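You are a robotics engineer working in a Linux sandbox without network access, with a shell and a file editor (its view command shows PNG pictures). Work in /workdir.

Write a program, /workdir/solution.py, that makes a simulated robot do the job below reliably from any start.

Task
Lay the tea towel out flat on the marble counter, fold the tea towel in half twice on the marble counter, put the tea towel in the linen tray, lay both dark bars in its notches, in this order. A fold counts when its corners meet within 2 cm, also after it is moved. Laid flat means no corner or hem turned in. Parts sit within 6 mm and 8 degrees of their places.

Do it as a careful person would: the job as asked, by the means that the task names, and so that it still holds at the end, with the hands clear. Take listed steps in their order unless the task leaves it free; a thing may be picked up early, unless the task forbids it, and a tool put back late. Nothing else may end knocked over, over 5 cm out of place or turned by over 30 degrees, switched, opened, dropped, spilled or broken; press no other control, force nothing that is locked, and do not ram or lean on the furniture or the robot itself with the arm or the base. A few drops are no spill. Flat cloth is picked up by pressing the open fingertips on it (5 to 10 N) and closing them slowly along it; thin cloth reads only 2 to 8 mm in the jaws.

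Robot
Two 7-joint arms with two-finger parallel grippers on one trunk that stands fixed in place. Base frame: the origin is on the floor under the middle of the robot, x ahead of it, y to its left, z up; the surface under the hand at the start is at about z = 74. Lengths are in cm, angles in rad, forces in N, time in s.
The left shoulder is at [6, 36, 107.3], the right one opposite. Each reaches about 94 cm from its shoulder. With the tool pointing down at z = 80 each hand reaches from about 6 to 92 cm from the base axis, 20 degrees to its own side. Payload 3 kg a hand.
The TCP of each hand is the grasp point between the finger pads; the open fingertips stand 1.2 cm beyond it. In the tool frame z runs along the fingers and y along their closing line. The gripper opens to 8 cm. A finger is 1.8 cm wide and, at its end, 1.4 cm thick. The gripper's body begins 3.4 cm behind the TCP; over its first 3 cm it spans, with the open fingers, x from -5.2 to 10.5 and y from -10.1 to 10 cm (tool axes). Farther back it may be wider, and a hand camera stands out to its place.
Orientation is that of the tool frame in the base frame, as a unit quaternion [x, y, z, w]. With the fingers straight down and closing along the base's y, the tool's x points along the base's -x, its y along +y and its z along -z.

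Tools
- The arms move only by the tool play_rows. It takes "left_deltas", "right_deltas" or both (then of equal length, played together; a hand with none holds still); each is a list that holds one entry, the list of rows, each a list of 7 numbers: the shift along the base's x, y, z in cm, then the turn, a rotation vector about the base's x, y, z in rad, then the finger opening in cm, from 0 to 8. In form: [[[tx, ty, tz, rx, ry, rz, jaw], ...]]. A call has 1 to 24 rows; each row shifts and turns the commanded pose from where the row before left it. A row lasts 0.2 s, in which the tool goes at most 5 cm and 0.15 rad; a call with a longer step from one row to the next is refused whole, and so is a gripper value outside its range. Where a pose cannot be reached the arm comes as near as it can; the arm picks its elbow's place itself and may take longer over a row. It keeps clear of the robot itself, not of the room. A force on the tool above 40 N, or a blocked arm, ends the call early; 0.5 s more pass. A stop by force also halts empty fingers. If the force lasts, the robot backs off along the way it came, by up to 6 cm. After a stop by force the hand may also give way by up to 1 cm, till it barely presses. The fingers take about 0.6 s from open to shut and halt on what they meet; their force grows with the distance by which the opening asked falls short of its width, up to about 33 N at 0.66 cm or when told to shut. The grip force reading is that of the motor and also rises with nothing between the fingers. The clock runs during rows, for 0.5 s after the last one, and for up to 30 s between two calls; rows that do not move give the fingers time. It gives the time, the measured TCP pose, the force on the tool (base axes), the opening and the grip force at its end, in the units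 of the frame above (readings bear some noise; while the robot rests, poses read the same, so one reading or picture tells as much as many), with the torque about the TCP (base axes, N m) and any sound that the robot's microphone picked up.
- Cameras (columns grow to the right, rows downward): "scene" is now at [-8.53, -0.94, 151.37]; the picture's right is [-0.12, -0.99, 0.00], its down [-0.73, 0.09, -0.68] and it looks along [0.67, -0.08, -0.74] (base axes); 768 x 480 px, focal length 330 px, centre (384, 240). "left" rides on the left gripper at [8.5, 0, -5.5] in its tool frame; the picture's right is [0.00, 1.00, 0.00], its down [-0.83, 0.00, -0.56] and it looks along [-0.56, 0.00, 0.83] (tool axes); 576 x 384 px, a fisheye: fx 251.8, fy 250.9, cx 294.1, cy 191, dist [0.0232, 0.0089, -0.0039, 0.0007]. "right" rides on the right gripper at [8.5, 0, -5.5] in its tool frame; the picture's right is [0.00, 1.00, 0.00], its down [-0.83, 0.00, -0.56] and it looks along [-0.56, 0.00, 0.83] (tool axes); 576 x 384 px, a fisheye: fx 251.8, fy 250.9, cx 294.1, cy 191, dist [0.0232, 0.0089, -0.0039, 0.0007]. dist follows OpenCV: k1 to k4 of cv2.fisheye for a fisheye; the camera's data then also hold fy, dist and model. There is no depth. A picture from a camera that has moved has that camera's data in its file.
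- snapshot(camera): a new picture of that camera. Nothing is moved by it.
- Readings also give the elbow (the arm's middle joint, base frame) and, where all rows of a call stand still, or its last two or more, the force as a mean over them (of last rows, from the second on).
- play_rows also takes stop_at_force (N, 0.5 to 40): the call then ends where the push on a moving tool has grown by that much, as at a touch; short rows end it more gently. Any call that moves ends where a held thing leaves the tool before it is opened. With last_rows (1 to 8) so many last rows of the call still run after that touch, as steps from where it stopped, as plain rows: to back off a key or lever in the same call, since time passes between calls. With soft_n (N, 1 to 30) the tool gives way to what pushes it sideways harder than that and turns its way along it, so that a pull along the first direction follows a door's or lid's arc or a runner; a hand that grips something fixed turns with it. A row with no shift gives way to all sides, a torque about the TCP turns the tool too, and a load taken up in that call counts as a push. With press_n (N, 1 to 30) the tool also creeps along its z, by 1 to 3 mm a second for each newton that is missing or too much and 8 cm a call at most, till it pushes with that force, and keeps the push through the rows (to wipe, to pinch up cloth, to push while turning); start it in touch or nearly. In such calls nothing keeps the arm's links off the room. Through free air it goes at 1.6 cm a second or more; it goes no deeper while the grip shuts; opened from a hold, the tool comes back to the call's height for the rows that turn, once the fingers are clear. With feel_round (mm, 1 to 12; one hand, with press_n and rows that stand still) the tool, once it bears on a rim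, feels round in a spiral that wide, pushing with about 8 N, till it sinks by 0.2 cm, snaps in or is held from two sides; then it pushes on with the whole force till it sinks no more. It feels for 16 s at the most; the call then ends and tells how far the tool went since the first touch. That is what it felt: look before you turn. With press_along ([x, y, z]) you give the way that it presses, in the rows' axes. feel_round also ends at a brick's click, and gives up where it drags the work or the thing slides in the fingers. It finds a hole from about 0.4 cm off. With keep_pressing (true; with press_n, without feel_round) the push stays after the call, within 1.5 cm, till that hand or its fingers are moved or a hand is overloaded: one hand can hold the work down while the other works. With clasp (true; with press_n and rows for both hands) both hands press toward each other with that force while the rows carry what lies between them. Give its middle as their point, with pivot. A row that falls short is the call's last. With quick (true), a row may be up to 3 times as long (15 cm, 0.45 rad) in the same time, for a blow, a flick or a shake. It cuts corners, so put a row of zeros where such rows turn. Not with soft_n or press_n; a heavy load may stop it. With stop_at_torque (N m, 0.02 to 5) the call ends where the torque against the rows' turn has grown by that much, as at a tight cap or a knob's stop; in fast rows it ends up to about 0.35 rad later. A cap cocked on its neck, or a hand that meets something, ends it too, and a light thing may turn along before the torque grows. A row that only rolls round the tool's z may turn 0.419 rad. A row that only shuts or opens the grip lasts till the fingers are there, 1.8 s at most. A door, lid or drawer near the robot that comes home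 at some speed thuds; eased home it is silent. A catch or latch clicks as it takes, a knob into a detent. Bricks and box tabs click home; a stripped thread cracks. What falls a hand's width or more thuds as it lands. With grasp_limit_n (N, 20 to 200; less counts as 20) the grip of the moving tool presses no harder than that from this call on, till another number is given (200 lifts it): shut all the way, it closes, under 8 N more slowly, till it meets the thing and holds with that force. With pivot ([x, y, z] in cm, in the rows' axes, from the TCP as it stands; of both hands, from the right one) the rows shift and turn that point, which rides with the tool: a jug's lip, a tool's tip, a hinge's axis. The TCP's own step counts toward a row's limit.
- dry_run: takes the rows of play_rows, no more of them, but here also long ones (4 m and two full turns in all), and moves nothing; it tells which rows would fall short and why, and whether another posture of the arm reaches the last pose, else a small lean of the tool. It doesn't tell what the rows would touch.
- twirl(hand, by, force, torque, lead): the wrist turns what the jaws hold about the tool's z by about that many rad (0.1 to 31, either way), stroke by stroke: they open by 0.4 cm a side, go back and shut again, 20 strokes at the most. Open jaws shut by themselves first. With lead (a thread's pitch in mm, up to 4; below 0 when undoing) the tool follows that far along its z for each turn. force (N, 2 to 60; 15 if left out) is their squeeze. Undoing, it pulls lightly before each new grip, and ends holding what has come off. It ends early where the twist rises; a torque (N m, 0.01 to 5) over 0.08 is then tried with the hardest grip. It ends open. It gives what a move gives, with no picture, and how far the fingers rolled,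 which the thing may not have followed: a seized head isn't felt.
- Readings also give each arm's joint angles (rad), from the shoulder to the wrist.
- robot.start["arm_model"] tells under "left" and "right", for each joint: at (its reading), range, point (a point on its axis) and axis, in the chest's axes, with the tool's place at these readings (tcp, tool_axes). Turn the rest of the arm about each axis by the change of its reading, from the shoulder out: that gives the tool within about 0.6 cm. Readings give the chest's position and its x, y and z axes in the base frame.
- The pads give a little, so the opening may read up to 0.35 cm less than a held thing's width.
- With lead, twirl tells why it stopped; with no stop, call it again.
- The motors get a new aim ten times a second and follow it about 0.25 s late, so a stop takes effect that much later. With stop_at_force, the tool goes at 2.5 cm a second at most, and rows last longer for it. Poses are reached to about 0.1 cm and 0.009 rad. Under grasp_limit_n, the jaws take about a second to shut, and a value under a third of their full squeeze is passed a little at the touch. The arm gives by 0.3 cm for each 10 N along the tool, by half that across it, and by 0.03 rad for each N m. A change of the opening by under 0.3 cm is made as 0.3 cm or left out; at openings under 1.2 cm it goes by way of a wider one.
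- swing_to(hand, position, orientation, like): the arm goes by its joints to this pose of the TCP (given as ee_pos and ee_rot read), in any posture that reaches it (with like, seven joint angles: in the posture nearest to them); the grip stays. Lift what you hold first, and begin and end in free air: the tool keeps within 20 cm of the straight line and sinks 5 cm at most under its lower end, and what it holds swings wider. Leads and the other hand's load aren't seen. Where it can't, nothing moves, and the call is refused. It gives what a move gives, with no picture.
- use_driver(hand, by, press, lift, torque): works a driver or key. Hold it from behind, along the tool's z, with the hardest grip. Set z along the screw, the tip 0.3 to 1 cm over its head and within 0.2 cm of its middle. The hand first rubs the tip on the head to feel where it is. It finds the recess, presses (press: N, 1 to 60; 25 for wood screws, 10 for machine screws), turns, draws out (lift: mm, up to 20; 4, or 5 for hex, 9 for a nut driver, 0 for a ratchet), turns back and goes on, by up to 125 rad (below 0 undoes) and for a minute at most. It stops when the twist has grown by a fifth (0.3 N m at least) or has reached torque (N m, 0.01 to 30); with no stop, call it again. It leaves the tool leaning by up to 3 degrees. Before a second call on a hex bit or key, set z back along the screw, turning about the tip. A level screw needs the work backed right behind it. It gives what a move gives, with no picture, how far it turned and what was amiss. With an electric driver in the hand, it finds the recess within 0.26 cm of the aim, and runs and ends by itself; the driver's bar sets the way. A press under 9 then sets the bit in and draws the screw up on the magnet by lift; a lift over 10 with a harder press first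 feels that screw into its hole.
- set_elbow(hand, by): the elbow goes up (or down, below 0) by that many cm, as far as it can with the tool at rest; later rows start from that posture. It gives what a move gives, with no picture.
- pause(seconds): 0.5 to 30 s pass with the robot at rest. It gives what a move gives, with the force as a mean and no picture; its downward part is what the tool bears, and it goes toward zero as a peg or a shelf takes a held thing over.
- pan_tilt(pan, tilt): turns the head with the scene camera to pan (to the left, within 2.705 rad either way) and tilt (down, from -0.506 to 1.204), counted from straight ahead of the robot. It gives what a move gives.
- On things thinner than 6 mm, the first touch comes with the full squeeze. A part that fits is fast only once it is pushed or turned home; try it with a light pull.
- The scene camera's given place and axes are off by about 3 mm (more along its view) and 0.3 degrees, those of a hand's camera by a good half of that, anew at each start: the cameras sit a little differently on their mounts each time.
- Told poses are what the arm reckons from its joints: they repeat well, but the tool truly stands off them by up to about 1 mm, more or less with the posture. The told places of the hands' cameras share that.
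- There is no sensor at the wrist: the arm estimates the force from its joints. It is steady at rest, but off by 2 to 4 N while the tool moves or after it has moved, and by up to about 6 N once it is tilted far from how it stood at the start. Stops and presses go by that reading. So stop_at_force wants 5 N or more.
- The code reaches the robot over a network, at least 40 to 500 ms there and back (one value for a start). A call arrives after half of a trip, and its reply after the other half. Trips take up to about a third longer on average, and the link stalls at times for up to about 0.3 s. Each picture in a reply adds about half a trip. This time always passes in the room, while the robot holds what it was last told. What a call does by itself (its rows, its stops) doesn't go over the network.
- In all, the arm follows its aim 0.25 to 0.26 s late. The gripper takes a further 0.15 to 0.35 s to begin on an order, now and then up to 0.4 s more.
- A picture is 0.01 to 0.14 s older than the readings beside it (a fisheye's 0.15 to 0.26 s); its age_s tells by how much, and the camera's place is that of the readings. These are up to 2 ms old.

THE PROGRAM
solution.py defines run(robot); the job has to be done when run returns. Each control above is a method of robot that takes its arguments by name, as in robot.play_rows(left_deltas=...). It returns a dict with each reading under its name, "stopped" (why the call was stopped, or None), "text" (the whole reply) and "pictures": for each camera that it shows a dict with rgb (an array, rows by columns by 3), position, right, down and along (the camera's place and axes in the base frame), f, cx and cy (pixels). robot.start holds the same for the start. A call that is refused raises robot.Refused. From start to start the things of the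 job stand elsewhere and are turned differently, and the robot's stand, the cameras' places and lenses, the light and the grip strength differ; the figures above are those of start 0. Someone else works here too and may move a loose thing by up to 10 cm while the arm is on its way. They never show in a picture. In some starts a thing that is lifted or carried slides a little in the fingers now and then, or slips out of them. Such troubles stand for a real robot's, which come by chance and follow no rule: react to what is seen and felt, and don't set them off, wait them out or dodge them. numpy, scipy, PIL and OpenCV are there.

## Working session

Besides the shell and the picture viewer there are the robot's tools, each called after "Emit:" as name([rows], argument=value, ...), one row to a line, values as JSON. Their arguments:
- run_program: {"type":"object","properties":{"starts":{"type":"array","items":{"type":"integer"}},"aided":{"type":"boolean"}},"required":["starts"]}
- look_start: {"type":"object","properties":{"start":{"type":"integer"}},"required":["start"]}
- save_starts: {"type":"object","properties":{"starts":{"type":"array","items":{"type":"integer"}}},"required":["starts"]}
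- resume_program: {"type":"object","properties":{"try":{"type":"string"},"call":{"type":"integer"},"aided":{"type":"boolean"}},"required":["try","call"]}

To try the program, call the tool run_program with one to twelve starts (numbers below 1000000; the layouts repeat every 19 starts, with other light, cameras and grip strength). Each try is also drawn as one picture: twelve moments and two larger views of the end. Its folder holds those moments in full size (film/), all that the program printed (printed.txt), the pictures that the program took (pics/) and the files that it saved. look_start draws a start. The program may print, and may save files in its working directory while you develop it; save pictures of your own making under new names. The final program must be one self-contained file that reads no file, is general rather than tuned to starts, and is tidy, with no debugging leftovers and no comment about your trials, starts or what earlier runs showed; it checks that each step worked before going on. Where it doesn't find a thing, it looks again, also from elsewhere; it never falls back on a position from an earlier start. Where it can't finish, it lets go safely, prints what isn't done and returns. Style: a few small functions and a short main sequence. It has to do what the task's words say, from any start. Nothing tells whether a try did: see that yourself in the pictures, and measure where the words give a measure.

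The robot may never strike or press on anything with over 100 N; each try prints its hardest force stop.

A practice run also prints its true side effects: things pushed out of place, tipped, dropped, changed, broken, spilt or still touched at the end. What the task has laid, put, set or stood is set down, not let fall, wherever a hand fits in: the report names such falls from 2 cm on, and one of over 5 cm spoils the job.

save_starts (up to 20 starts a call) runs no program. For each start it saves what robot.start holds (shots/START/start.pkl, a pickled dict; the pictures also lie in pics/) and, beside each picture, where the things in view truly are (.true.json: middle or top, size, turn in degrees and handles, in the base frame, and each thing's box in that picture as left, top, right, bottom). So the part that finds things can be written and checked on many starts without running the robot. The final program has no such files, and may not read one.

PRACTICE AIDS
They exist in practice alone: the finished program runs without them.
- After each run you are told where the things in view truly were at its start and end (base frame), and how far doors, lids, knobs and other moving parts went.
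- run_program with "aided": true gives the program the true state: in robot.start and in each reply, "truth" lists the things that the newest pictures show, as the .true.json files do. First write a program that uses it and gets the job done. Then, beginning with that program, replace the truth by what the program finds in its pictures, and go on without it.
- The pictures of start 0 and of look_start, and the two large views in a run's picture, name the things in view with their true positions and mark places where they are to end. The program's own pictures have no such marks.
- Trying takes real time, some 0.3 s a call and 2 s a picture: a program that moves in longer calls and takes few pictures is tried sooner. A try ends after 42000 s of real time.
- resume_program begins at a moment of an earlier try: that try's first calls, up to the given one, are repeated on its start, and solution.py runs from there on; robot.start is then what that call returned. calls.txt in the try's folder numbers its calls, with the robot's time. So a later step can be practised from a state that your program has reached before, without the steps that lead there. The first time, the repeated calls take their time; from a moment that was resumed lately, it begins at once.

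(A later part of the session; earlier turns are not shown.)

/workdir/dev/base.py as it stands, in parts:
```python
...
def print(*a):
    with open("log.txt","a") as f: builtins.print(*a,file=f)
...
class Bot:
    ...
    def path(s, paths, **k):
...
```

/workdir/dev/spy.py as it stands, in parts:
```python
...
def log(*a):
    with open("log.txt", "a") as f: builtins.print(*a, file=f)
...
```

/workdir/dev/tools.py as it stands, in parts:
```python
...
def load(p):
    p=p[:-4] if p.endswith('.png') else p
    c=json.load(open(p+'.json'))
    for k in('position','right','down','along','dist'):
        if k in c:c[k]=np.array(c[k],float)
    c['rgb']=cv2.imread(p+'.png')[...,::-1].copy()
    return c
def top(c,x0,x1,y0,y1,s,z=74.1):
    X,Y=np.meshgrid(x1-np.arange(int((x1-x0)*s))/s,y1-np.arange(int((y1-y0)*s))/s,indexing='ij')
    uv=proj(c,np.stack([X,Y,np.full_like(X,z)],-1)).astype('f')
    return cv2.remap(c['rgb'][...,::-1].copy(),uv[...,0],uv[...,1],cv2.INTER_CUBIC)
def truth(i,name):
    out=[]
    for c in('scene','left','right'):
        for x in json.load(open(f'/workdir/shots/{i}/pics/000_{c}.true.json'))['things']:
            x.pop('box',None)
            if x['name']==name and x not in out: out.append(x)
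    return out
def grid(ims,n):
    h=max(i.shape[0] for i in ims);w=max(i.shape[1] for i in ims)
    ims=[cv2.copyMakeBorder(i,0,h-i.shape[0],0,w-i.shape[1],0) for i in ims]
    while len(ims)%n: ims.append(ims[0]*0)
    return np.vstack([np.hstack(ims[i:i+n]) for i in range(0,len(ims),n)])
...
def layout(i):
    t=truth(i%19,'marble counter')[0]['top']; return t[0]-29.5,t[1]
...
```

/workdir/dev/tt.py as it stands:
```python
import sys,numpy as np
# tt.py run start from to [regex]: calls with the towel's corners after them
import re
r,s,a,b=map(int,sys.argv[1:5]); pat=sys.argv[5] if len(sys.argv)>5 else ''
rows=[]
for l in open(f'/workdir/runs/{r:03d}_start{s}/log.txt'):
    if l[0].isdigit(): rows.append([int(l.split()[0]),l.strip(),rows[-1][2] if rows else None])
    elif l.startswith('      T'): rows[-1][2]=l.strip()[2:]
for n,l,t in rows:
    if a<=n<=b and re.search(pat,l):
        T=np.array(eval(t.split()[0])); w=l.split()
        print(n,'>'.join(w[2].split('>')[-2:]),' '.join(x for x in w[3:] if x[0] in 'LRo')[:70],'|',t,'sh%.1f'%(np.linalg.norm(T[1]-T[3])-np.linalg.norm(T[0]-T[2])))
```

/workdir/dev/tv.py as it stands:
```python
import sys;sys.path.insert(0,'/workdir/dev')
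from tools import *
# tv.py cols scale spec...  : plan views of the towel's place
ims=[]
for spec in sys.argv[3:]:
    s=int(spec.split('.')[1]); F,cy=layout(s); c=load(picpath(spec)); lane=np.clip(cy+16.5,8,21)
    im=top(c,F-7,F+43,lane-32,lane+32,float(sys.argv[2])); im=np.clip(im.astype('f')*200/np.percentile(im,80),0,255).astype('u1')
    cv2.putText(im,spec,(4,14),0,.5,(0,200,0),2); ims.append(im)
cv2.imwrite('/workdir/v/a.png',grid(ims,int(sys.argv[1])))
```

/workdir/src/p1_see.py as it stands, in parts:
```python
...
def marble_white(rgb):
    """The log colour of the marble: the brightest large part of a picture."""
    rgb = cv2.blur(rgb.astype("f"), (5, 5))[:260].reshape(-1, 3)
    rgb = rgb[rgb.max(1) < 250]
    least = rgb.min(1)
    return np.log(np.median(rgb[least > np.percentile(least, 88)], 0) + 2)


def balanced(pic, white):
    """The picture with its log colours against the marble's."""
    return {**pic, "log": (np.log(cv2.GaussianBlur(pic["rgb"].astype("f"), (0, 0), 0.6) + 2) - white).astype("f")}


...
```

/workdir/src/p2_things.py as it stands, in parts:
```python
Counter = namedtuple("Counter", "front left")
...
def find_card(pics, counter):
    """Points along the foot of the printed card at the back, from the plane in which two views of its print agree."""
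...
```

```bash
cd /workdir; python dev/tt.py 44 106 96 125; python dev/tt.py 44 104 82 96; grep -E "fit_sheet" runs/044_start10[46]/log.txt
```

```text
96 overview>move R[50.3,-36.0,104.0] o8.0 | [[41.0,29.9,74.2],[38.9,-13.8,72.4],[72.4,-17.8,74.6],[75.2,27.1,74.1]] 0.97 74.8 sh-2.4
97 view>move L[52.3,10.1,107.0] o1.51 | [[41.0,29.9,74.2],[38.9,-13.8,72.4],[72.4,-17.8,74.6],[75.2,27.1,74.1]] 0.97 74.8 sh-2.4
98 see_cloth>look  | [[41.0,29.9,74.2],[38.9,-13.8,72.4],[72.4,-17.8,74.6],[75.2,27.1,74.1]] 0.97 74.8 sh-2.4
99 fold_once>move L[57.4,25.9,92.1] o4.81 R[54.1,-13.9,91.9] o4.81 | [[41.0,29.9,74.2],[38.9,-13.8,72.4],[72.4,-17.8,74.6],[75.2,27.1,74.1]] 0.97 74.8 sh-2.4
100 touch_down>move L[57.6,26.1,80.5] o4.81 R[54.2,-14.0,80.5] o4.81 | [[41.0,29.9,74.2],[38.9,-13.8,72.4],[72.4,-17.8,74.6],[75.2,27.1,74.1]] 0.97 74.8 sh-2.4
101 touch_down>feel L[57.5,26.1,76.2] o4.81 R[54.2,-14.0,76.2] o4.81 | [[41.0,29.9,74.2],[38.9,-13.8,72.4],[72.4,-17.8,74.6],[75.2,27.1,74.1]] 0.97 74.8 sh-2.4
102 pinch>press L[57.5,26.1,75.4] o1.26 R[54.4,-13.8,75.4] o1.32 | [[42.4,30.5,74.2],[39.5,-14.9,73.7],[70.7,-18.5,74.6],[75.5,26.7,74.1]] 0.95 75.5 sh-1.6
103 pinch>grip L[57.6,26.1,75.4] o0.0 R[54.3,-13.8,75.4] o0.25 | [[43.2,30.5,74.3],[40.0,-14.9,74.1],[71.1,-18.1,74.6],[75.2,27.2,74.1]] 0.92 75.5 sh-1.2
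104 touch_down>move L[57.5,26.3,80.2] o5.75 | [[42.5,30.2,74.3],[40.0,-14.9,74.1],[71.1,-18.1,74.6],[76.4,26.5,74.1]] 0.94 75.5 sh-1.0
105 touch_down>feel L[57.5,26.1,76.2] o5.75 | [[42.5,30.2,74.3],[40.0,-14.9,74.1],[71.1,-18.1,74.6],[76.4,26.5,74.1]] 0.94 75.5 sh-1.0
106 pinch>press L[57.5,26.1,75.4] o1.2 | [[42.7,30.3,74.3],[40.0,-14.9,74.1],[71.1,-18.1,74.6],[76.4,26.5,74.1]] 0.94 75.5 sh-1.0
107 pinch>grip L[57.5,26.0,75.4] o0.0 | [[43.4,30.6,74.3],[40.0,-14.7,74.1],[71.0,-18.2,74.6],[76.5,26.5,74.1]] 0.93 75.5 sh-1.0
108 touch_down>move L[57.5,26.1,80.3] o6.59 | [[43.2,30.4,74.4],[40.0,-14.7,74.1],[71.0,-18.2,74.6],[76.6,26.4,74.1]] 0.94 75.5 sh-1.0
109 touch_down>feel L[57.6,26.1,76.1] o6.59 | [[43.2,30.4,74.4],[40.0,-14.7,74.1],[71.0,-18.2,74.6],[76.6,26.4,74.1]] 0.94 75.5 sh-1.0
110 pinch>press L[57.6,26.1,75.4] o1.28 | [[46.0,31.0,74.3],[40.0,-14.1,74.1],[71.2,-17.8,74.5],[74.7,27.4,74.1]] 0.88 76.9 sh-0.8
111 pinch>grip L[57.6,26.1,75.4] o0.48 | [[46.1,31.0,74.3],[40.0,-14.1,74.1],[71.2,-17.6,74.6],[74.4,27.6,74.1]] 0.88 76.8 sh-0.6
112 fold_once>move L[38.2,28.1,93.7] o0.25 R[38.1,-12.1,93.6] o0.25 | [[39.1,32.0,81.7],[38.1,-13.2,78.1],[37.5,-14.3,74.5],[42.2,29.5,75.3]] 0.09 95.1 sh-3.9
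113 fold_once>rest  | [[39.3,32.0,81.7],[38.9,-13.1,78.1],[38.9,-14.3,74.5],[40.8,30.4,75.1]] 0.09 95.1 sh-3.2
114 fold_once>move L[61.2,28.0,76.8] o0.25 R[61.2,-12.0,76.8] o0.25 | [[50.3,32.0,74.7],[48.1,-13.2,74.4],[44.8,-14.6,74.4],[45.2,30.9,74.1]] 0.52 78.2 sh-2.7
115 release>grip L[61.2,28.1,76.8] o6.05 R[61.2,-12.0,76.8] o6.05 | [[50.2,32.0,74.7],[48.0,-13.2,74.4],[44.7,-14.5,74.5],[45.1,30.9,74.1]] 0.55 75.6 sh-2.6
116 rise>move L[61.2,28.0,88.0] o6.05 R[61.2,-12.0,88.0] o6.05 | [[50.2,32.0,74.7],[48.0,-13.2,74.4],[44.7,-14.5,74.5],[45.1,30.9,74.1]] 0.55 75.6 sh-2.6
117 see_strip>move R[50.3,-36.0,104.0] o6.05 | [[50.2,32.0,74.7],[48.0,-13.2,74.4],[44.7,-14.5,74.5],[45.1,30.9,74.1]] 0.55 75.6 sh-2.6
118 view>move L[54.2,8.0,103.0] o1.53 | [[50.2,32.0,74.7],[48.0,-13.2,74.4],[44.7,-14.5,74.5],[45.1,30.9,74.1]] 0.55 75.6 sh-2.6
119 see_cloth>look  | [[50.2,32.0,74.7],[48.0,-13.2,74.4],[44.7,-14.5,74.5],[45.1,30.9,74.1]] 0.55 75.6 sh-2.6
120 touch_down>move L[52.7,-14.1,80.5] o5.33 | [[50.2,32.0,74.7],[48.0,-13.2,74.4],[44.7,-14.5,74.5],[45.1,30.9,74.1]] 0.55 75.6 sh-2.6
121 touch_down>feel L[52.7,-14.2,76.2] o5.33 | [[50.2,32.0,74.7],[48.0,-13.2,74.4],[44.7,-14.5,74.5],[45.1,30.9,74.1]] 0.55 75.6 sh-2.6
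122 pinch>press L[52.8,-12.4,75.4] o1.26 | [[50.0,31.4,74.7],[48.2,-13.3,75.0],[45.8,-14.6,75.1],[45.1,30.3,74.1]] 0.53 75.5 sh-2.5
123 pinch>grip L[52.8,-12.4,75.5] o0.29 | [[50.0,31.4,74.7],[48.4,-13.6,75.4],[46.6,-14.7,74.8],[45.1,30.3,74.1]] 0.53 76.2 sh-2.2
124 fold_end>move L[52.6,-9.3,79.5] o0.29 | [[50.0,31.4,74.7],[48.3,-10.7,79.3],[47.0,-12.4,78.6],[45.1,30.3,74.1]] 0.49 80.4 sh-2.6
125 fold_end>move L[52.7,-12.3,76.6] o0.29 | [[50.0,31.4,74.7],[48.3,-13.5,76.1],[46.4,-14.7,75.0],[45.1,30.3,74.1]] 0.52 77.4 sh-2.3
82 view>move L[47.3,20.8,107.0] o1.47 | [[33.9,41.1,72.2],[34.5,-3.7,73.8],[69.2,-3.3,74.7],[67.7,40.6,74.8]] 0.96 75.6 sh-1.4
83 see_cloth>look  | [[33.9,41.1,72.2],[34.5,-3.7,73.8],[69.2,-3.3,74.7],[67.7,40.6,74.8]] 0.96 75.6 sh-1.4
84 fold_once>move L[49.4,38.6,92.0] o4.77 R[50.9,-1.0,92.0] o4.8 | [[33.9,41.1,72.2],[34.5,-3.7,73.8],[69.2,-3.3,74.7],[67.7,40.6,74.8]] 0.96 75.6 sh-1.4
85 touch_down>move L[49.4,38.8,80.4] o4.77 R[50.9,-1.0,80.6] o4.8 | [[33.9,41.1,72.2],[34.5,-3.7,73.8],[69.2,-3.3,74.7],[67.7,40.6,74.8]] 0.96 75.6 sh-1.4
86 touch_down>feel L[49.4,38.8,76.2] o4.77 R[51.0,-1.0,76.1] o4.8 | [[33.9,41.1,72.2],[34.5,-3.7,73.8],[69.2,-3.3,74.7],[67.7,40.6,74.8]] 0.96 75.6 sh-1.4
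87 pinch>press L[49.5,38.9,75.4] o1.25 R[51.0,-0.9,75.4] o1.23 | [[34.3,41.7,73.9],[36.4,-4.0,74.1],[67.7,-3.6,74.8],[66.0,41.1,74.8]] 0.9 75.7 sh-2.3
88 pinch>grip L[49.4,38.9,75.4] o0.44 R[50.9,-0.9,75.4] o0.22 | [[34.7,41.6,74.0],[37.0,-4.0,74.1],[67.9,-3.5,74.7],[65.8,41.1,74.8]] 0.89 75.8 sh-2.5
89 fold_once>move L[36.0,38.6,93.8] o0.22 R[36.0,-1.3,93.6] o0.22 | [[36.2,41.8,78.3],[37.1,-3.6,78.2],[38.4,-3.9,74.9],[37.2,40.5,75.2]] 0.12 94.0 sh-1.7
90 fold_once>rest  | [[35.2,41.8,78.3],[36.0,-3.6,78.1],[36.9,-4.0,74.8],[36.2,40.3,75.2]] 0.11 94.0 sh-2.0
91 fold_once>move L[59.1,38.6,76.7] o0.22 R[59.0,-1.1,76.8] o0.22 | [[44.7,41.7,74.1],[45.0,-3.7,74.6],[42.8,-4.7,74.4],[42.1,40.7,74.1]] 0.51 76.9 sh-1.9
92 release>grip L[59.1,38.6,76.7] o6.05 R[59.0,-1.1,76.8] o5.98 | [[44.7,41.7,74.2],[44.9,-3.7,74.6],[42.7,-4.7,74.3],[42.1,40.6,74.1]] 0.53 75.5 sh-2.1
93 rise>move L[59.0,38.6,88.0] o6.05 R[59.0,-1.2,88.0] o5.98 | [[44.7,41.7,74.2],[44.9,-3.7,74.6],[42.7,-4.7,74.3],[42.1,40.6,74.1]] 0.53 75.5 sh-2.1
94 see_strip>move R[45.2,-25.2,104.2] o5.98 | [[44.7,41.7,74.2],[44.9,-3.7,74.6],[42.7,-4.7,74.3],[42.1,40.6,74.1]] 0.53 75.5 sh-2.1
95 view>move L[52.0,18.7,103.1] o1.47 | [[44.7,41.7,74.2],[44.9,-3.7,74.6],[42.7,-4.7,74.3],[42.1,40.6,74.1]] 0.53 75.5 sh-2.1
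96 see_cloth>look  | [[44.7,41.7,74.2],[44.9,-3.7,74.6],[42.7,-4.7,74.3],[42.1,40.6,74.1]] 0.53 75.5 sh-2.1
runs/044_start104/log.txt:   fit_sheet U 2.87 std 0.096 flaw 0.50 tips [-1.5,-1.0,-0.4,0.9] sides [47.8,36.7,42.1,36.1] quad [[31.6,42.2],[33.1,-5.6],[69.7,-3.3],[67.5,38.7]]
runs/044_start104/log.txt:   fit_sheet U 2.43 std 0.090 flaw 0.63 tips [0.7,-1.1,-1.1,1.0] sides [47.0,37.2,43.0,33.4] quad [[36.1,43.0],[32.7,-3.9],[69.9,-4.0],[69.2,39.0]]
runs/044_start104/log.txt:   fit_sheet U 2.48 std 0.091 flaw 0.64 tips [0.7,-0.4,-0.4,1.0] sides [46.9,35.5,43.2,33.2] quad [[36.4,43.2],[33.7,-3.6],[69.3,-4.0],[69.4,39.2]]
runs/044_start104/log.txt:   fit_sheet U 1.09 std 0.057 flaw 0.28 tips [-0.7,-0.2,-0.4,0.3] sides [46.3,35.2,44.2,35.6] quad [[32.2,42.0],[34.3,-4.2],[69.5,-3.3],[67.8,40.8]]
runs/044_start106/log.txt:   fit_sheet U 1.04 std 0.062 flaw 0.27 tips [-0.3,-0.2,-0.3,0.1] sides [45.9,35.7,44.9,35.4] quad [[45.5,30.9],[45.0,-14.9],[80.7,-16.1],[80.8,28.8]]
runs/044_start106/log.txt:   fit_sheet U 1.15 std 0.065 flaw 0.30 tips [-0.4,-0.1,-0.1,0.2] sides [45.0,35.0,45.0,35.4] quad [[42.3,28.2],[44.5,-16.7],[79.5,-16.7],[77.7,28.2]]
runs/044_start106/log.txt:   fit_sheet U 2.16 std 0.080 flaw 0.41 tips [0.8,-0.0,-0.4,0.5] sides [44.8,35.7,44.7,32.8] quad [[47.2,31.7],[44.2,-13.0],[79.8,-15.5],[80.0,29.2]]
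runs/044_start106/log.txt:   fit_sheet U 1.00 std 0.055 flaw 0.26 tips [0.1,-0.4,-0.4,0.2] sides [45.3,36.2,45.2,34.9] quad [[41.2,30.4],[36.7,-14.6],[72.7,-18.5],[75.9,26.6]]
```

```bash
cd /workdir; python dev/story.py 44 30 100 101; python dev/tt.py 44 100 80 135 'trail|pinch>grip|lay_diag|lay_flat' | cut -c1-220; ls dev
```

```text
s100 [0] 15:Lc0(1,0.25) ~ 24tail:Rc2(2,0.67) △ DRAW 43:Rc1(2,0.27) LAY U0.77@54(0.97) SMOOTH DRAW SHAKE 83:Lc2(18,0.94) ~ 96tail:Lc3(0,0.24) ~ 106tail:Rc2(2,0.24) △ 120:Rc1(2,0.27) LAY DRAW SHAKE 149:Lc1(9,0.27) ~ 162tail:Lc3(5,0.71) ~ {towel does not trail} SHAKE !184: the held thing left t 185:Lc3(4,0.84) ~ 198tail:Lc2(1,0.48) ~ {towel does not trail} SHAKE 221:Lc3(2,1.2) ~ 234tail:Lc0(1,0.62) ~ {towel does not trail} {towel is not laid flat} {towel is not folded and in the} BAR BAR shift-0.4 shift-0.3
s101 [0] 15:Lc0(6,0.39) ~ 25tail:Rc2(1,0.39) △ ~ 42tail:Rc2(1,0.27) △ ~ 59tail:Rc2(1,0.33) △ {second corner does not show} 80:Lc3(2,0.24) ~ {towel does not trail} SHAKE !101: the held thing left t 102:Lc3(3,0.9) ~ 116tail:Lc2(1,0.63) ~ 126tail:Rc0(5,0.57) △ ~ 144tail:Rc3(3,0.24) △ ~ 162tail:Rc0(9,0.21) △ {second corner does not show} 182:Lc3(12,0.81) ~ {towel does not trail} 200:Lc1(1,0.36) ~ 210tail:Rc3(5,0.24) △ ~ 228tail:Rc3(4,0.45) △ 242:Rc0(3,0.0) 246:Rc0(2,0.54) LAY SHAKE 266:Lc2(4,0.87) ~ 279tail:Lc0(5,0.27) ~ {towel does not trail} {towel is not laid flat} {towel is not folded and in the} BAR BAR shift0.1 shift0.4
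83 pinch>grip L[61.4,0.7,75.3] o0.94 | [[43.6,29.8,69.1],[45.3,-12.5,67.1],[70.7,-14.0,74.5],[74.3,26.2,74.1]] 0.75 77.6 sh-2.9
85 trail>move L[58.5,-18.1,136.0] o0.25 R[55.4,-36.0,104.0] o7.99 | [[62.0,-22.4,98.3],[54.2,-17.1,107.8],[58.2,-24.7,119.8],[60.9,-26.2,107.4]] 0.09 136.8 sh-10.6
86 trail>rest  | [[62.8,-20.7,98.2],[54.5,-17.2,107.8],[58.1,-24.9,119.9],[60.0,-25.0,107.3]] 0.09 136.8 sh-13.0
87 trail>move L[58.6,31.8,85.3] o0.25 | [[63.1,4.9,74.4],[54.1,19.4,74.4],[56.9,19.6,77.6],[60.3,9.5,74.9]] 0.18 85.6 sh-4.6
88 trail>move L[58.6,36.0,81.1] o0.25 | [[63.1,5.1,74.6],[54.0,19.8,74.4],[55.9,21.6,78.0],[60.1,10.2,75.0]] 0.2 81.4 sh-6.9
96 pinch>grip L[60.3,10.6,75.6] o0.24 | [[62.7,8.5,76.0],[53.5,19.5,74.5],[55.0,20.9,77.2],[60.7,10.6,74.3]] 0.19 80.4 sh-3.2
97 trail>move L[58.3,-14.2,136.2] o0.22 R[55.6,-36.0,104.0] o7.99 | [[56.1,-15.1,135.1],[53.6,-10.7,94.1],[61.3,-10.3,82.8],[56.8,-12.7,107.3]] 0.1 136.7 sh-39.0
98 trail>move L[58.4,-17.8,135.7] o0.22 R[55.6,-36.0,104.1] o7.99 | [[56.2,-18.8,134.5],[55.0,-13.4,93.7],[60.7,-19.3,82.0],[56.3,-16.0,106.8]] 0.1 136.3 sh-39.3
99 trail>rest  | [[56.2,-18.8,134.5],[54.7,-14.8,93.5],[60.4,-20.3,82.0],[56.1,-17.2,106.7]] 0.1 136.3 sh-39.2
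100 trail>move L[58.4,35.8,101.0] o0.22 | [[56.0,33.2,100.8],[56.8,12.7,74.3],[54.8,4.4,74.1],[54.2,30.9,74.2]] 0.27 101.3 sh-20.9
106 pinch>grip R[56.2,9.4,75.3] o0.24 | [[56.0,33.2,100.8],[57.3,12.4,74.2],[55.2,8.1,75.0],[54.1,30.8,74.3]] 0.26 101.3 sh-17.3
107 rise>move R[56.1,9.3,81.4] o0.24 | [[56.0,33.3,100.8],[59.7,11.6,77.8],[54.6,7.9,80.5],[54.1,30.4,74.3]] 0.26 101.3 sh-12.6
108 lay_diagonal>move L[42.6,30.2,106.0] o0.22 R[42.6,-6.9,105.9] o0.25 | [[40.1,27.6,105.7],[45.9,-0.6,76.9],[42.8,-8.7,104.0],[44.4,23.1,78.0]] 0.21 106.5 sh-12.7
109 lay_diagonal>feel L[42.6,37.2,106.0] o0.22 R[42.4,-13.7,106.0] o0.25 | [[40.1,34.6,105.5],[45.2,2.3,80.5],[42.5,-15.5,104.1],[44.3,20.7,83.4]] 0.16 106.5 sh-31.5
110 lay_diagonal>move L[63.7,36.3,84.0] o0.22 R[63.8,-12.8,84.0] o0.25 | [[61.4,33.6,83.6],[46.8,1.7,74.1],[64.0,-14.5,82.2],[50.1,21.9,74.1]] 0.36 84.6 sh-27.7
111 release>grip R[63.8,-12.8,84.0] o4.05 | [[61.5,33.5,83.7],[47.4,2.6,74.1],[58.6,-13.0,74.1],[49.7,22.8,74.1]] 0.39 84.3 sh-27.2
112 rise>move R[63.7,-12.7,87.9] o4.05 | [[61.5,33.4,83.7],[47.4,2.6,74.1],[58.6,-13.0,74.1],[49.7,22.8,74.1]] 0.39 84.3 sh-27.1
120 pinch>grip R[50.3,3.4,75.3] o0.27 | [[61.5,33.4,83.7],[49.5,1.9,74.1],[58.5,-12.8,74.1],[49.6,23.0,74.1]] 0.38 84.3 sh-26.2
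121 rise>move L[63.7,36.3,84.0] o0.22 R[50.2,3.3,83.6] o0.27 | [[61.3,33.8,83.9],[49.4,1.8,82.3],[53.4,-12.6,74.1],[48.7,21.4,74.1]] 0.33 84.3 sh-26.8
122 lay_flat>move L[59.5,25.5,114.9] o0.22 R[59.5,-9.4,114.9] o0.27 | [[57.2,22.8,114.8],[59.5,-11.2,113.7],[59.9,-15.0,83.3],[57.7,5.1,99.4]] 0.14 115.2 sh-27.5
123 lay_flat>feel L[59.4,28.6,115.0] o0.22 R[59.4,-12.6,115.0] o0.27 | [[57.8,25.4,115.1],[59.4,-14.4,113.8],[62.8,-10.0,83.6],[59.5,4.9,102.9]] 0.11 115.5 sh-25.5
124 lay_flat>move L[83.0,28.5,110.6] o0.22 R[82.9,-12.6,110.6] o0.27 | [[81.3,25.3,110.4],[83.2,-14.3,109.3],[88.6,-9.7,79.0],[83.8,4.8,98.4]] 0.13 111.1 sh-25.6
125 lay_flat>rest  | [[81.3,25.3,110.4],[83.2,-14.3,109.3],[85.8,-9.8,78.7],[83.6,4.8,98.4]] 0.11 111.1 sh-25.5
126 lay_flat>move L[49.4,28.6,79.7] o0.22 R[49.6,-12.7,79.7] o0.27 | [[47.5,25.6,79.8],[49.6,-14.4,78.5],[77.5,-10.5,74.8],[56.1,4.4,74.1]] 0.39 80.2 sh-26.8
127 release>grip L[49.4,28.6,79.8] o5.0 R[49.6,-12.7,79.8] o5.0 | [[53.7,29.5,75.5],[46.6,-13.1,74.1],[77.5,-10.5,74.8],[56.1,4.4,74.1]] 0.45 76.8 sh-26.6
128 rise>move L[49.4,28.7,88.0] o5.0 R[49.6,-12.7,88.0] o5.0 | [[53.7,29.5,75.5],[46.6,-13.1,74.1],[77.5,-10.5,74.8],[56.1,4.4,74.1]] 0.45 76.8 sh-26.6
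base.py
build.sh
crop.py
dry.py
e1.py
e10.py
e2.py
e3.py
e4.py
e5.py
e6.py
e7.py
e8.py
e9.py
f1.py
f2.py
f3.py
fq.py
last.py
lays.py
pics.py
pinches.py
sheet.py
smoke.py
smoke2.py
spy.py
story.py
t2.py
t3.py
t4.py
t_bar.py
t_card.py
t_corner.py
t_sheet.py
t_sheet2.py
t_tray.py
tools.py
tri.py
tt.py
tv.py
var.sh
x1.py
x10.py
x11.py
x12.py
x13.py
x14.py
x2.py
x3.py
x4.py
x5.py
x6.py
x7.py
x8.py
x9.py
```

```bash
cd /workdir; grep -E "pinch_tail>view>see_cloth>look|shake_out>overview>view>see_cloth>look" runs/044_start10[01]/log.txt | awk '{print $1,$3,$4}' | sed 's/runs.044_start//; s/.log.txt//' | tr '\n' ';'
```

```text
100:20 spread>spread_by_corner>pinch_tail>view>see_cloth>look right;100:78 spread>spread_by_corner>shake_out>overview>view>see_cloth>look left;100:92 spread>spread_by_corner>pinch_tail>view>see_cloth>look left;100:102 spread>spread_by_corner>pinch_tail>view>see_cloth>look right;100:144 spread>spread_by_corner>shake_out>overview>view>see_cloth>look left;100:158 spread>spread_by_corner>pinch_tail>view>see_cloth>look left;100:168 spread>spread_by_corner>pinch_tail>view>see_cloth>look right;100:180 spread>spread_by_corner>shake_out>overview>view>see_cloth>look left;100:194 spread>spread_by_corner>pinch_tail>view>see_cloth>look left;100:204 spread>spread_by_corner>pinch_tail>view>see_cloth>look right;100:216 spread>spread_by_corner>shake_out>overview>view>see_cloth>look left;100:230 spread>spread_by_corner>pinch_tail>view>see_cloth>look left;100:240 spread>spread_by_corner>pinch_tail>view>see_cloth>look right;101:21 spread>spread_by_corner>pinch_tail>view>see_cloth>look right;101:38 spread>spread_by_corner>pinch_tail>view>see_cloth>look right;101:55 spread>spread_by_corner>pinch_tail>view>see_cloth>look right;101:85 spread>spread_by_corner>pinch_tail>view>see_cloth>look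 right;101:97 spread>spread_by_corner>shake_out>overview>view>see_cloth>look left;101:112 spread>spread_by_corner>pinch_tail>view>see_cloth>look left;101:122 spread>spread_by_corner>pinch_tail>view>see_cloth>look right;101:140 spread>spread_by_corner>pinch_tail>view>see_cloth>look right;101:158 spread>spread_by_corner>pinch_tail>view>see_cloth>look right;101:187 spread>spread_by_corner>pinch_tail>view>see_cloth>look right;101:206 spread>spread_by_corner>pinch_tail>view>see_cloth>look right;101:224 spread>spread_by_corner>pinch_tail>view>see_cloth>look right;101:261 spread>spread_by_corner>shake_out>overview>view>see_cloth>look left;101:275 spread>spread_by_corner>pinch_tail>view>see_cloth>look left;101:285 spread>spread_by_corner>pinch_tail>view>see_cloth>look right;
```

```bash
cd /workdir; python dev/tv.py 5 4.8 44.100.144 44.100.158 44.100.168 44.100.180 44.100.194 44.100.204 44.100.216 44.100.230 44.100.240 44.101.21 44.101.85 44.101.97 44.101.112 44.101.122 44.101.187 44.101.206 44.101.224 44.101.261 44.101.275 44.101.285
```

```text
(no output)
```

View /workdir/v/a.png

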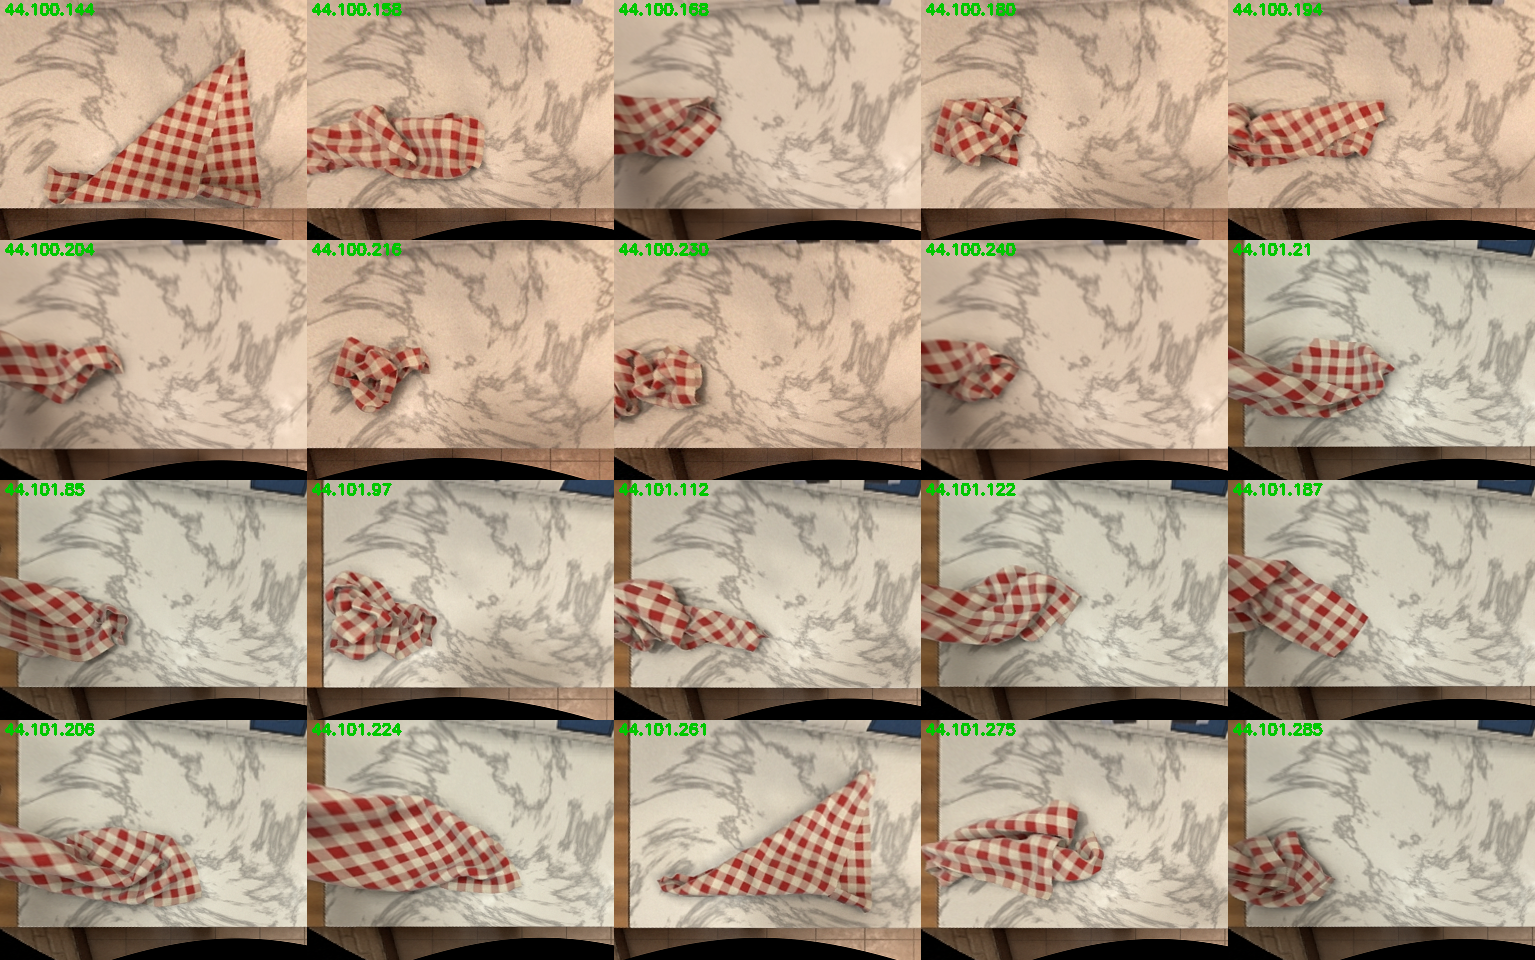

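```bash
cd /workdir; grep -n "LONG / 2 - 2.5" -r old/*/p5* ; cat > dev/f1q.py <<'E'
import sys,glob,re,numpy as np
for d in sorted(sum((glob.glob(f'runs/{int(r):03d}_start*') for r in sys.argv[1:]),[])):
    rows=[]
    for l in open(d+'/log.txt'):
        if l[0].isdigit(): rows.append([l.strip(),rows[-1][1] if rows else None])
        elif l.startswith('      T'): rows[-1][1]=np.array(eval(l.split()[1]))
    order=None
    for l,T in rows:
        w=l.split()[2]
        if 'fold_once' not in w: order=None; continue
        if order is None:
            c=T[:,:2]-T[:,:2].mean(0); order=[np.argmax(c@v) for v in ((-1,1),(1,1),(-1,-1),(1,-1))]; print(d[5:]); H={}
        P=T[order]
        for h,v in re.findall(r' ([LR])(\[[^]]*\])',l): H[h]=np.array(eval(v))
        if re.search('feel|pinch>grip|pinch>press',w):
            n=lambda h,i: np.linalg.norm(H[h][:2]-P[i,:2])+max(0,74-P[i,2])
            print('  ',w.split('>')[-1],'L near %.1f far %.1f diff %.1f | R near %.1f far %.1f diff %.1f'%(n('L',0),n('L',1),n('L',1)-n('L',0),n('R',2),n('R',3),n('R',3)-n('R',2)),re.findall(r'F\[[^]]*\] o\S+',l))
        if 'rest' in w: print('   hang z',P[:,2].tolist())
        if 'rise' in w: print('   end',(P[0]-P[1]).round(1).tolist(),(P[2]-P[3]).round(1).tolist())
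E
python dev/f1q.py 42 43 44
```

```text
old/src_1500/p5_fold.py:9:        at, behind = sheet.at([side * (LONG / 2 - 2.5)] * 2, [-0.45, 4])
042_start11
   feel L near 16.9 far 14.5 diff -2.4 | R near 18.0 far 17.6 diff -0.4 ['F[-1,0,3] o4.8', 'F[-1,0,1] o4.76']
   press L near 15.8 far 13.7 diff -2.1 | R near 16.6 far 16.2 diff -0.4 ['F[-1,0,5] o1.16', 'F[0,-2,7] o1.42']
   grip L near 15.7 far 13.4 diff -2.3 | R near 16.0 far 15.9 diff -0.0 ['F[0,1,5] o0.21', 'F[-3,-2,7] o0.21']
   hang z [76.6, 77.7, 75.9, 76.2]
   end [-2.5, 1.6, 0.5] [-1.1, 1.0, 0.2]
042_start2
   feel L near 18.0 far 17.3 diff -0.7 | R near 17.9 far 17.6 diff -0.3 ['F[0,1,1] o4.8', 'F[-1,-1,0] o4.78']
   press L near 17.0 far 16.0 diff -1.1 | R near 16.2 far 16.0 diff -0.2 ['F[-1,2,7] o1.38', 'F[0,-2,7] o1.35']
   grip L near 16.4 far 15.6 diff -0.9 | R near 15.4 far 16.0 diff 0.5 ['F[0,2,7] o0.23', 'F[-1,-2,7] o0.4']
   hang z [76.3, 76.4, 76.2, 76.0]
   end [-1.2, 0.7, 0.0] [-0.8, 0.7, -0.1]
042_start4
   feel L near 17.9 far 17.4 diff -0.5 | R near 17.9 far 17.7 diff -0.2 ['F[2,-2,0] o4.81', 'F[-2,1,2] o4.81']
   press L near 16.4 far 15.7 diff -0.7 | R near 16.4 far 16.4 diff 0.0 ['F[2,-1,6] o1.36', 'F[-1,0,8] o1.28']
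   grip L near 15.8 far 15.6 diff -0.2 | R near 15.8 far 15.9 diff 0.1 ['F[1,-1,7] o0.38', 'F[-2,0,8] o0.52']
   hang z [76.4, 76.4, 76.4, 75.9]
   end [-1.0, 0.7, 0.6] [-0.4, 0.6, -0.1]
043_start101
   feel L near 15.2 far 17.8 diff 2.6 | R near 16.8 far 18.2 diff 1.4 ['F[1,1,0] o4.83', 'F[-3,1,3] o4.86']
   press L near 15.7 far 15.8 diff 0.1 | R near 16.1 far 17.0 diff 1.0 ['F[-1,1,8] o1.41', 'F[-2,2,7] o1.38']
   grip L near 15.6 far 15.7 diff 0.1 | R near 15.4 far 16.6 diff 1.2 ['F[1,1,6] o0.24', 'F[-2,3,7] o0.18']
   hang z [76.5, 76.1, 77.2, 76.4]
   end [-0.7, 0.6, 0.0] [-0.8, 1.6, 0.6]
043_start103
   feel L near 16.8 far 17.7 diff 0.9 | R near 16.6 far 18.0 diff 1.4 ['F[1,0,1] o4.83', 'F[1,-1,2] o4.75']
   press L near 15.9 far 16.5 diff 0.7 | R near 15.6 far 16.7 diff 1.1 ['F[1,0,6] o1.36', 'F[2,0,6] o1.34']
   grip L near 15.6 far 15.9 diff 0.4 | R near 15.3 far 16.2 diff 0.9 ['F[0,0,6] o0.22', 'F[2,0,5] o0.42']
   hang z [76.5, 76.4, 76.6, 76.3]
   end [-0.2, 0.5, 0.1] [-0.5, 0.7, 0.2]
044_start104
   feel L near 17.5 far 18.4 diff 0.9 | R near 16.9 far 18.3 diff 1.4 ['F[1,3,0] o4.77', 'F[0,4,0] o4.8']
   press L near 15.6 far 16.6 diff 1.1 | R near 14.9 far 16.9 diff 2.0 ['F[1,1,8] o1.25', 'F[-1,1,7] o1.23']
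   grip L near 14.9 far 16.5 diff 1.6 | R near 14.2 far 17.2 diff 3.0 ['F[0,2,7] o0.44', 'F[-2,2,9] o0.22']
   hang z [78.3, 75.2, 78.1, 74.8]
   end [2.6, 1.1, 0.1] [2.2, 1.0, 0.3]
044_start106
   feel L near 16.9 far 17.7 diff 0.8 | R near 16.9 far 18.6 diff 1.7 ['F[0,1,2] o4.81', 'F[0,1,0] o4.81']
   press L near 15.7 far 18.0 diff 2.3 | R near 15.2 far 17.0 diff 1.7 ['F[0,1,8] o1.26', 'F[0,2,6] o1.32']
   grip L near 15.1 far 17.6 diff 2.6 | R near 14.3 far 17.3 diff 3.0 ['F[1,0,8] o0.0', 'F[0,1,7] o0.25']
   feel L near 15.6 far 18.9 diff 3.4 | R near 14.3 far 17.3 diff 3.0 ['F[2,1,2] o5.75']
   press L near 15.4 far 18.9 diff 3.5 | R near 14.3 far 17.3 diff 3.0 ['F[0,0,6] o1.2']
   grip L near 14.8 far 19.0 diff 4.2 | R near 14.3 far 17.3 diff 2.9 ['F[0,0,6] o0.0']
   feel L near 15.0 far 19.0 diff 4.0 | R near 14.3 far 17.3 diff 2.9 ['F[1,0,1] o6.59']
   press L near 12.6 far 17.1 diff 4.6 | R near 14.3 far 17.4 diff 3.1 ['F[0,0,6] o1.28']
   grip L near 12.5 far 16.9 diff 4.4 | R near 14.3 far 17.3 diff 3.0 ['F[0,0,6] o0.48']
   hang z [81.7, 75.1, 78.1, 74.5]
   end [5.1, 1.1, 0.6] [3.3, 1.3, -0.1]
```

```bash
cd /workdir; for d in runs/04[234]_*; do echo $d; grep -B3 "in_order" $d/log.txt | grep -A3 -E "see_strip|slide_to_edge|check_stowed|pat>" | grep -E "in_order|look" | awk '/look/{printf "  %s %s ", $1, substr($3,1,24)} /in_order/{print $NF}'; done; cat dev/t_card.py
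```

```text
runs/042_start0
runs/042_start1
runs/042_start10
runs/042_start11
  88 fold_again>see_strip>vie [45.3,17.5,44.6,17.6]
  98 slide_to_edge>view>see_c [22.9,17.6,22.5,17.6]
  104 slide_to_edge>view>see_c [23.1,17.8,22.4,17.9]
  110 slide_to_edge>view>see_c [23.0,17.7,22.6,17.8]
  116 slide_to_edge>view>see_c [23.0,17.8,22.5,17.6]
  134 check_stowed>view>see_cl [17.8,24.7,17.3,17.1]
runs/042_start13
runs/042_start14
runs/042_start15
runs/042_start2
  88 fold_again>see_strip>vie [45.8,17.6,44.8,17.8]
  98 slide_to_edge>view>see_c [23.0,18.2,23.0,18.2]
  104 slide_to_edge>view>see_c [22.6,18.2,23.1,18.0]
  122 check_stowed>view>see_cl [18.3,22.8,16.7,21.3]
runs/042_start4
  94 fold_again>see_strip>vie [45.3,17.6,44.9,17.6]
  104 slide_to_edge>view>see_c [22.6,18.1,22.6,17.7]
  110 slide_to_edge>view>see_c [22.4,17.9,22.7,17.6]
  116 slide_to_edge>view>see_c [22.1,18.0,22.6,17.6]
  134 check_stowed>view>see_cl [17.5,23.6,17.3,20.9]
runs/042_start6
runs/042_start7
runs/042_start9
runs/043_start100
runs/043_start101
  199 fold_again>see_strip>vie [45.8,17.6,44.4,17.6]
  209 slide_to_edge>view>see_c [22.6,17.2,21.3,17.5]
  215 slide_to_edge>view>see_c [22.4,17.1,21.2,17.4]
  233 check_stowed>view>see_cl [17.1,22.4,17.4,22.1]
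runs/043_start102
runs/043_start103
  108 fold_again>see_strip>vie [45.2,17.6,45.2,17.3]
  118 slide_to_edge>view>see_c [22.6,17.3,22.6,16.9]
  124 slide_to_edge>view>see_c [23.3,17.3,22.5,17.2]
  130 slide_to_edge>view>see_c [22.6,17.3,22.5,17.3]
  148 check_stowed>view>see_cl [14.8,23.7,18.3,21.2]
runs/043_start105
runs/043_start106
runs/044_start100
runs/044_start101
runs/044_start102
runs/044_start104
  96 fold_again>fold_again>se [46.4,18.6,44.3,18.6]
  107 fold_again>fold_again>se [45.6,18.5,45.6,18.6]
  118 fold_again>fold_again>se [44.9,18.6,45.3,18.6]
runs/044_start105
runs/044_start106
  119 fold_again>fold_again>se [46.3,18.9,45.7,19.2]
  130 fold_again>fold_again>se [45.2,18.7,45.9,19.3]
  140 slide_to_edge>view>see_c [33.6,19.2,25.3,23.5]
import sys;sys.path.insert(0,'/workdir/dev')
from tools import *
exec(''.join(open(f).read() for f in sorted(glob.glob('/workdir/src/p[012]*.py'))))
done=set(); ims=[]
for p in sorted(glob.glob('/workdir/runs/01[46]_start*/pics/005_right.png')):
    s=int(p.split('start')[1].split('/')[0]); F,cy=layout(s)
    if s in done: continue
    done.add(s); cs=[load(p.replace('005_right','004_left')),load(p)]; pics=[balanced(c,marble_white(c['rgb'])) for c in cs]; C=Counter(F,cy+50.5)
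    card=find_card(pics,C); print(s,round(F,1),round(cy),len(card) and np.round(card[[0,-1]]-(F,cy),1).tolist())
    if s in (1,9,7,15):
        im=top(cs[0],F-5,F+60,cy-40,cy+60,5,74)
        for x,y in card[::4]: cv2.circle(im,(int((cy+60-y)*5),int((F+60-x)*5)),2,(0,0,255),-1)
        cv2.line(im,(0,125),(500,125),(0,255,0),1); ims.append(im)
cv2.imwrite('/workdir/v/a.png',grid(ims,2))
```

```bash
cd /workdir; cat > dev/t_card.py <<'E'
import sys;sys.path.insert(0,'/workdir/dev')
from tools import *
exec(''.join(open(f).read() for f in sorted(glob.glob('/workdir/src/p[012]*.py'))))
ims=[]
for p in sorted(sum((glob.glob(f'/workdir/runs/{int(r):03d}_start*/pics/005_right.png') for r in sys.argv[1:]),[])):
    s=int(p.split('start')[1].split('/')[0]); F,cy=layout(s)
    cs=[load(p.replace('005_right','004_left')),load(p)]; pics=[balanced(c,marble_white(c['rgb'])) for c in cs]; C=Counter(F,cy+50.5)
    card=find_card(pics,C); lane=np.clip(cy+16.5,8,21)
    print(s,s%19,round(F,1),round(cy),len(card) and np.round(card[[0,-1]]-(F,cy),1).tolist(),'back %.1f'%(min([F+45]+[x for x,y in card if y>lane-24])-F),[t for n in ('leaflet',) for t in truth(s%19,n)][:1])
    for c in cs:
        im=top(c,F-5,F+60,cy-45,cy+55,3.6,74)
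        for x,y in card[::4]: cv2.circle(im,(int((cy+55-y)*3.6),int((F+60-x)*3.6)),2,(0,0,255),-1)
        cv2.putText(im,str(s),(4,14),0,.5,(0,200,0),2); ims.append(im)
cv2.imwrite('/workdir/v/a.png',grid(ims,4))
E
python dev/t_card.py 44; python - <<'E'
import json
print(set(t['name'] for t in json.load(open('/workdir/shots/5/pics/000_scene.true.json'))['things']))
E
```

```text
100 5 45.5 -9 [[31.3, 2.3], [25.0, 14.8]] back 25.0 []
101 6 40.5 -14 [[37.6, -13.3], [44.1, 28.2]] back 39.5 []
102 7 30.5 -14 [[39.0, -15.4], [44.3, 23.4]] back 40.9 []
104 9 35.4 1 [[40.8, -18.4], [31.5, 19.7]] back 31.5 []
105 10 45.4 1 [[53.6, -3.8], [35.7, 28.7]] back 35.7 []
106 11 40.4 -14 [[46.0, -29.9], [55.0, 6.1]] back 45.0 []
{'marble counter', 'wing nut', 'linen tray', 'mailer leaflet', 'tea towel', 'dark bar'}
```

View /workdir/v/a.png

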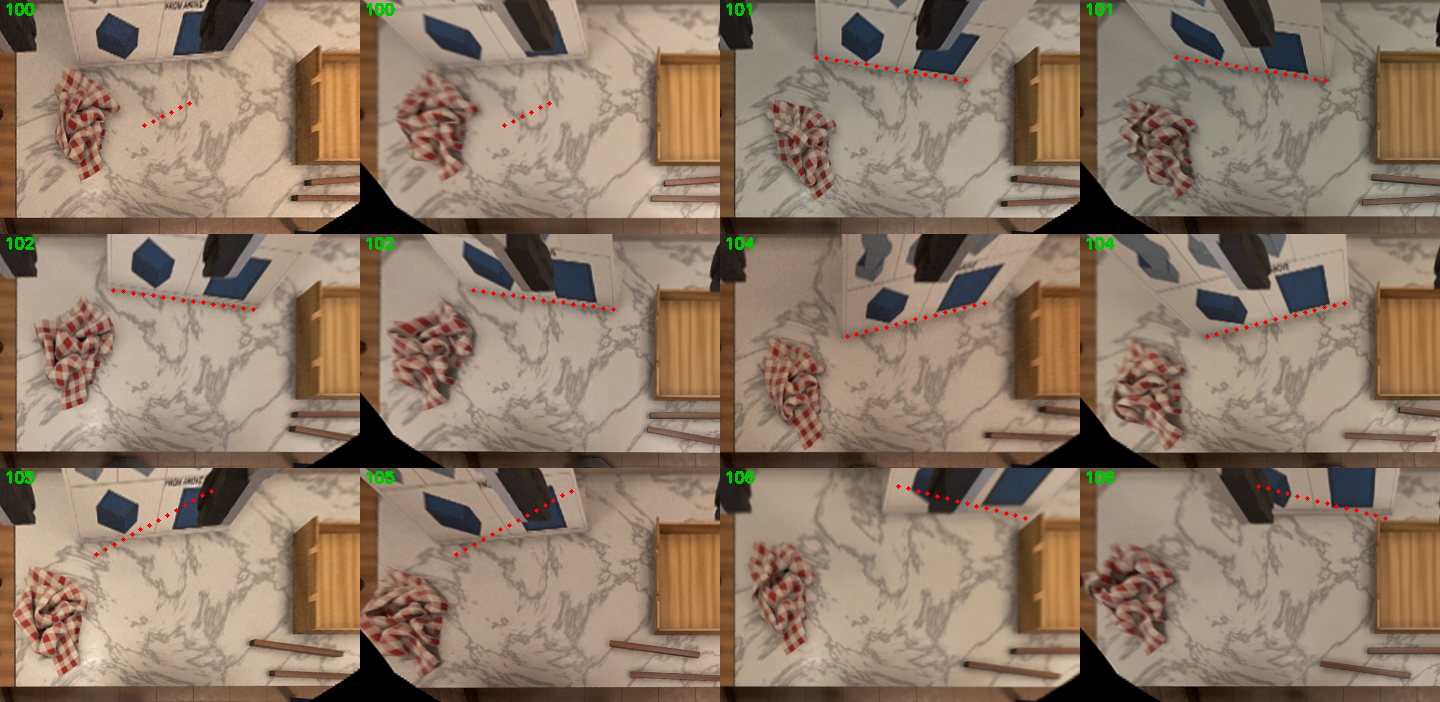

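```bash
cd /workdir; cat > dev/chir.py <<'E'
import sys,glob,re,numpy as np
sys.path.insert(0,'dev')
from collections import Counter
hd=lambda v:np.degrees(np.arctan2(v[1],v[0])); df=lambda a,b:abs((a-b+180)%360-180)
out=Counter()
for d in sorted(sum((glob.glob(f'runs/{int(r):03d}_start*') for r in sys.argv[1:]),[])):
    T=None; n=0
    for l in open(d+'/log.txt'):
        if l[0].isdigit(): n=int(l.split()[0]); who=l.split()[2]
        elif l.startswith('      T'): T=np.array(eval(l.split()[1]))
        elif l.startswith('   corners') and T is not None:
            for at,lo,sh,m in eval(l[10:]):
                if m>0.12: continue
                i=np.linalg.norm(T[:,:2]-at,axis=1).argmin(); e=np.linalg.norm(T[i,:2]-at)
                left=(sh-lo)%360<180
                kind='close' if 'view' not in who else 'far'
                if n<14: print(d[5:],n,kind,'c%d'%i,'%.1f'%e,'L' if left else 'R',m) if (e>2 or not left) else out.update(['start ok '+kind]); continue
                if e>2: out[kind,'false','L' if left else 'R',round(m,2)]+=1; continue
                L,S=T[i^1]-T[i],T[3-i]-T[i]
                if np.linalg.norm(L)>36 and min(df(lo,hd(L)),df(sh,hd(L)))<25: out[kind,df(lo,hd(L))<25]+=1
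                elif np.linalg.norm(S)>29 and min(df(lo,hd(S)),df(sh,hd(S)))<25: out[kind,df(sh,hd(S))<25]+=1
for k in sorted(out,key=str): print(k,out[k])
E
python dev/chir.py 42 43 44
```

```text
Traceback (most recent call last):
  File "/workdir/dev/chir.py", line 15, in <module>
    left=(sh-lo)%360<180
          ~~^~~
TypeError: unsupported operand type(s) for -: 'tuple' and 'int'
```

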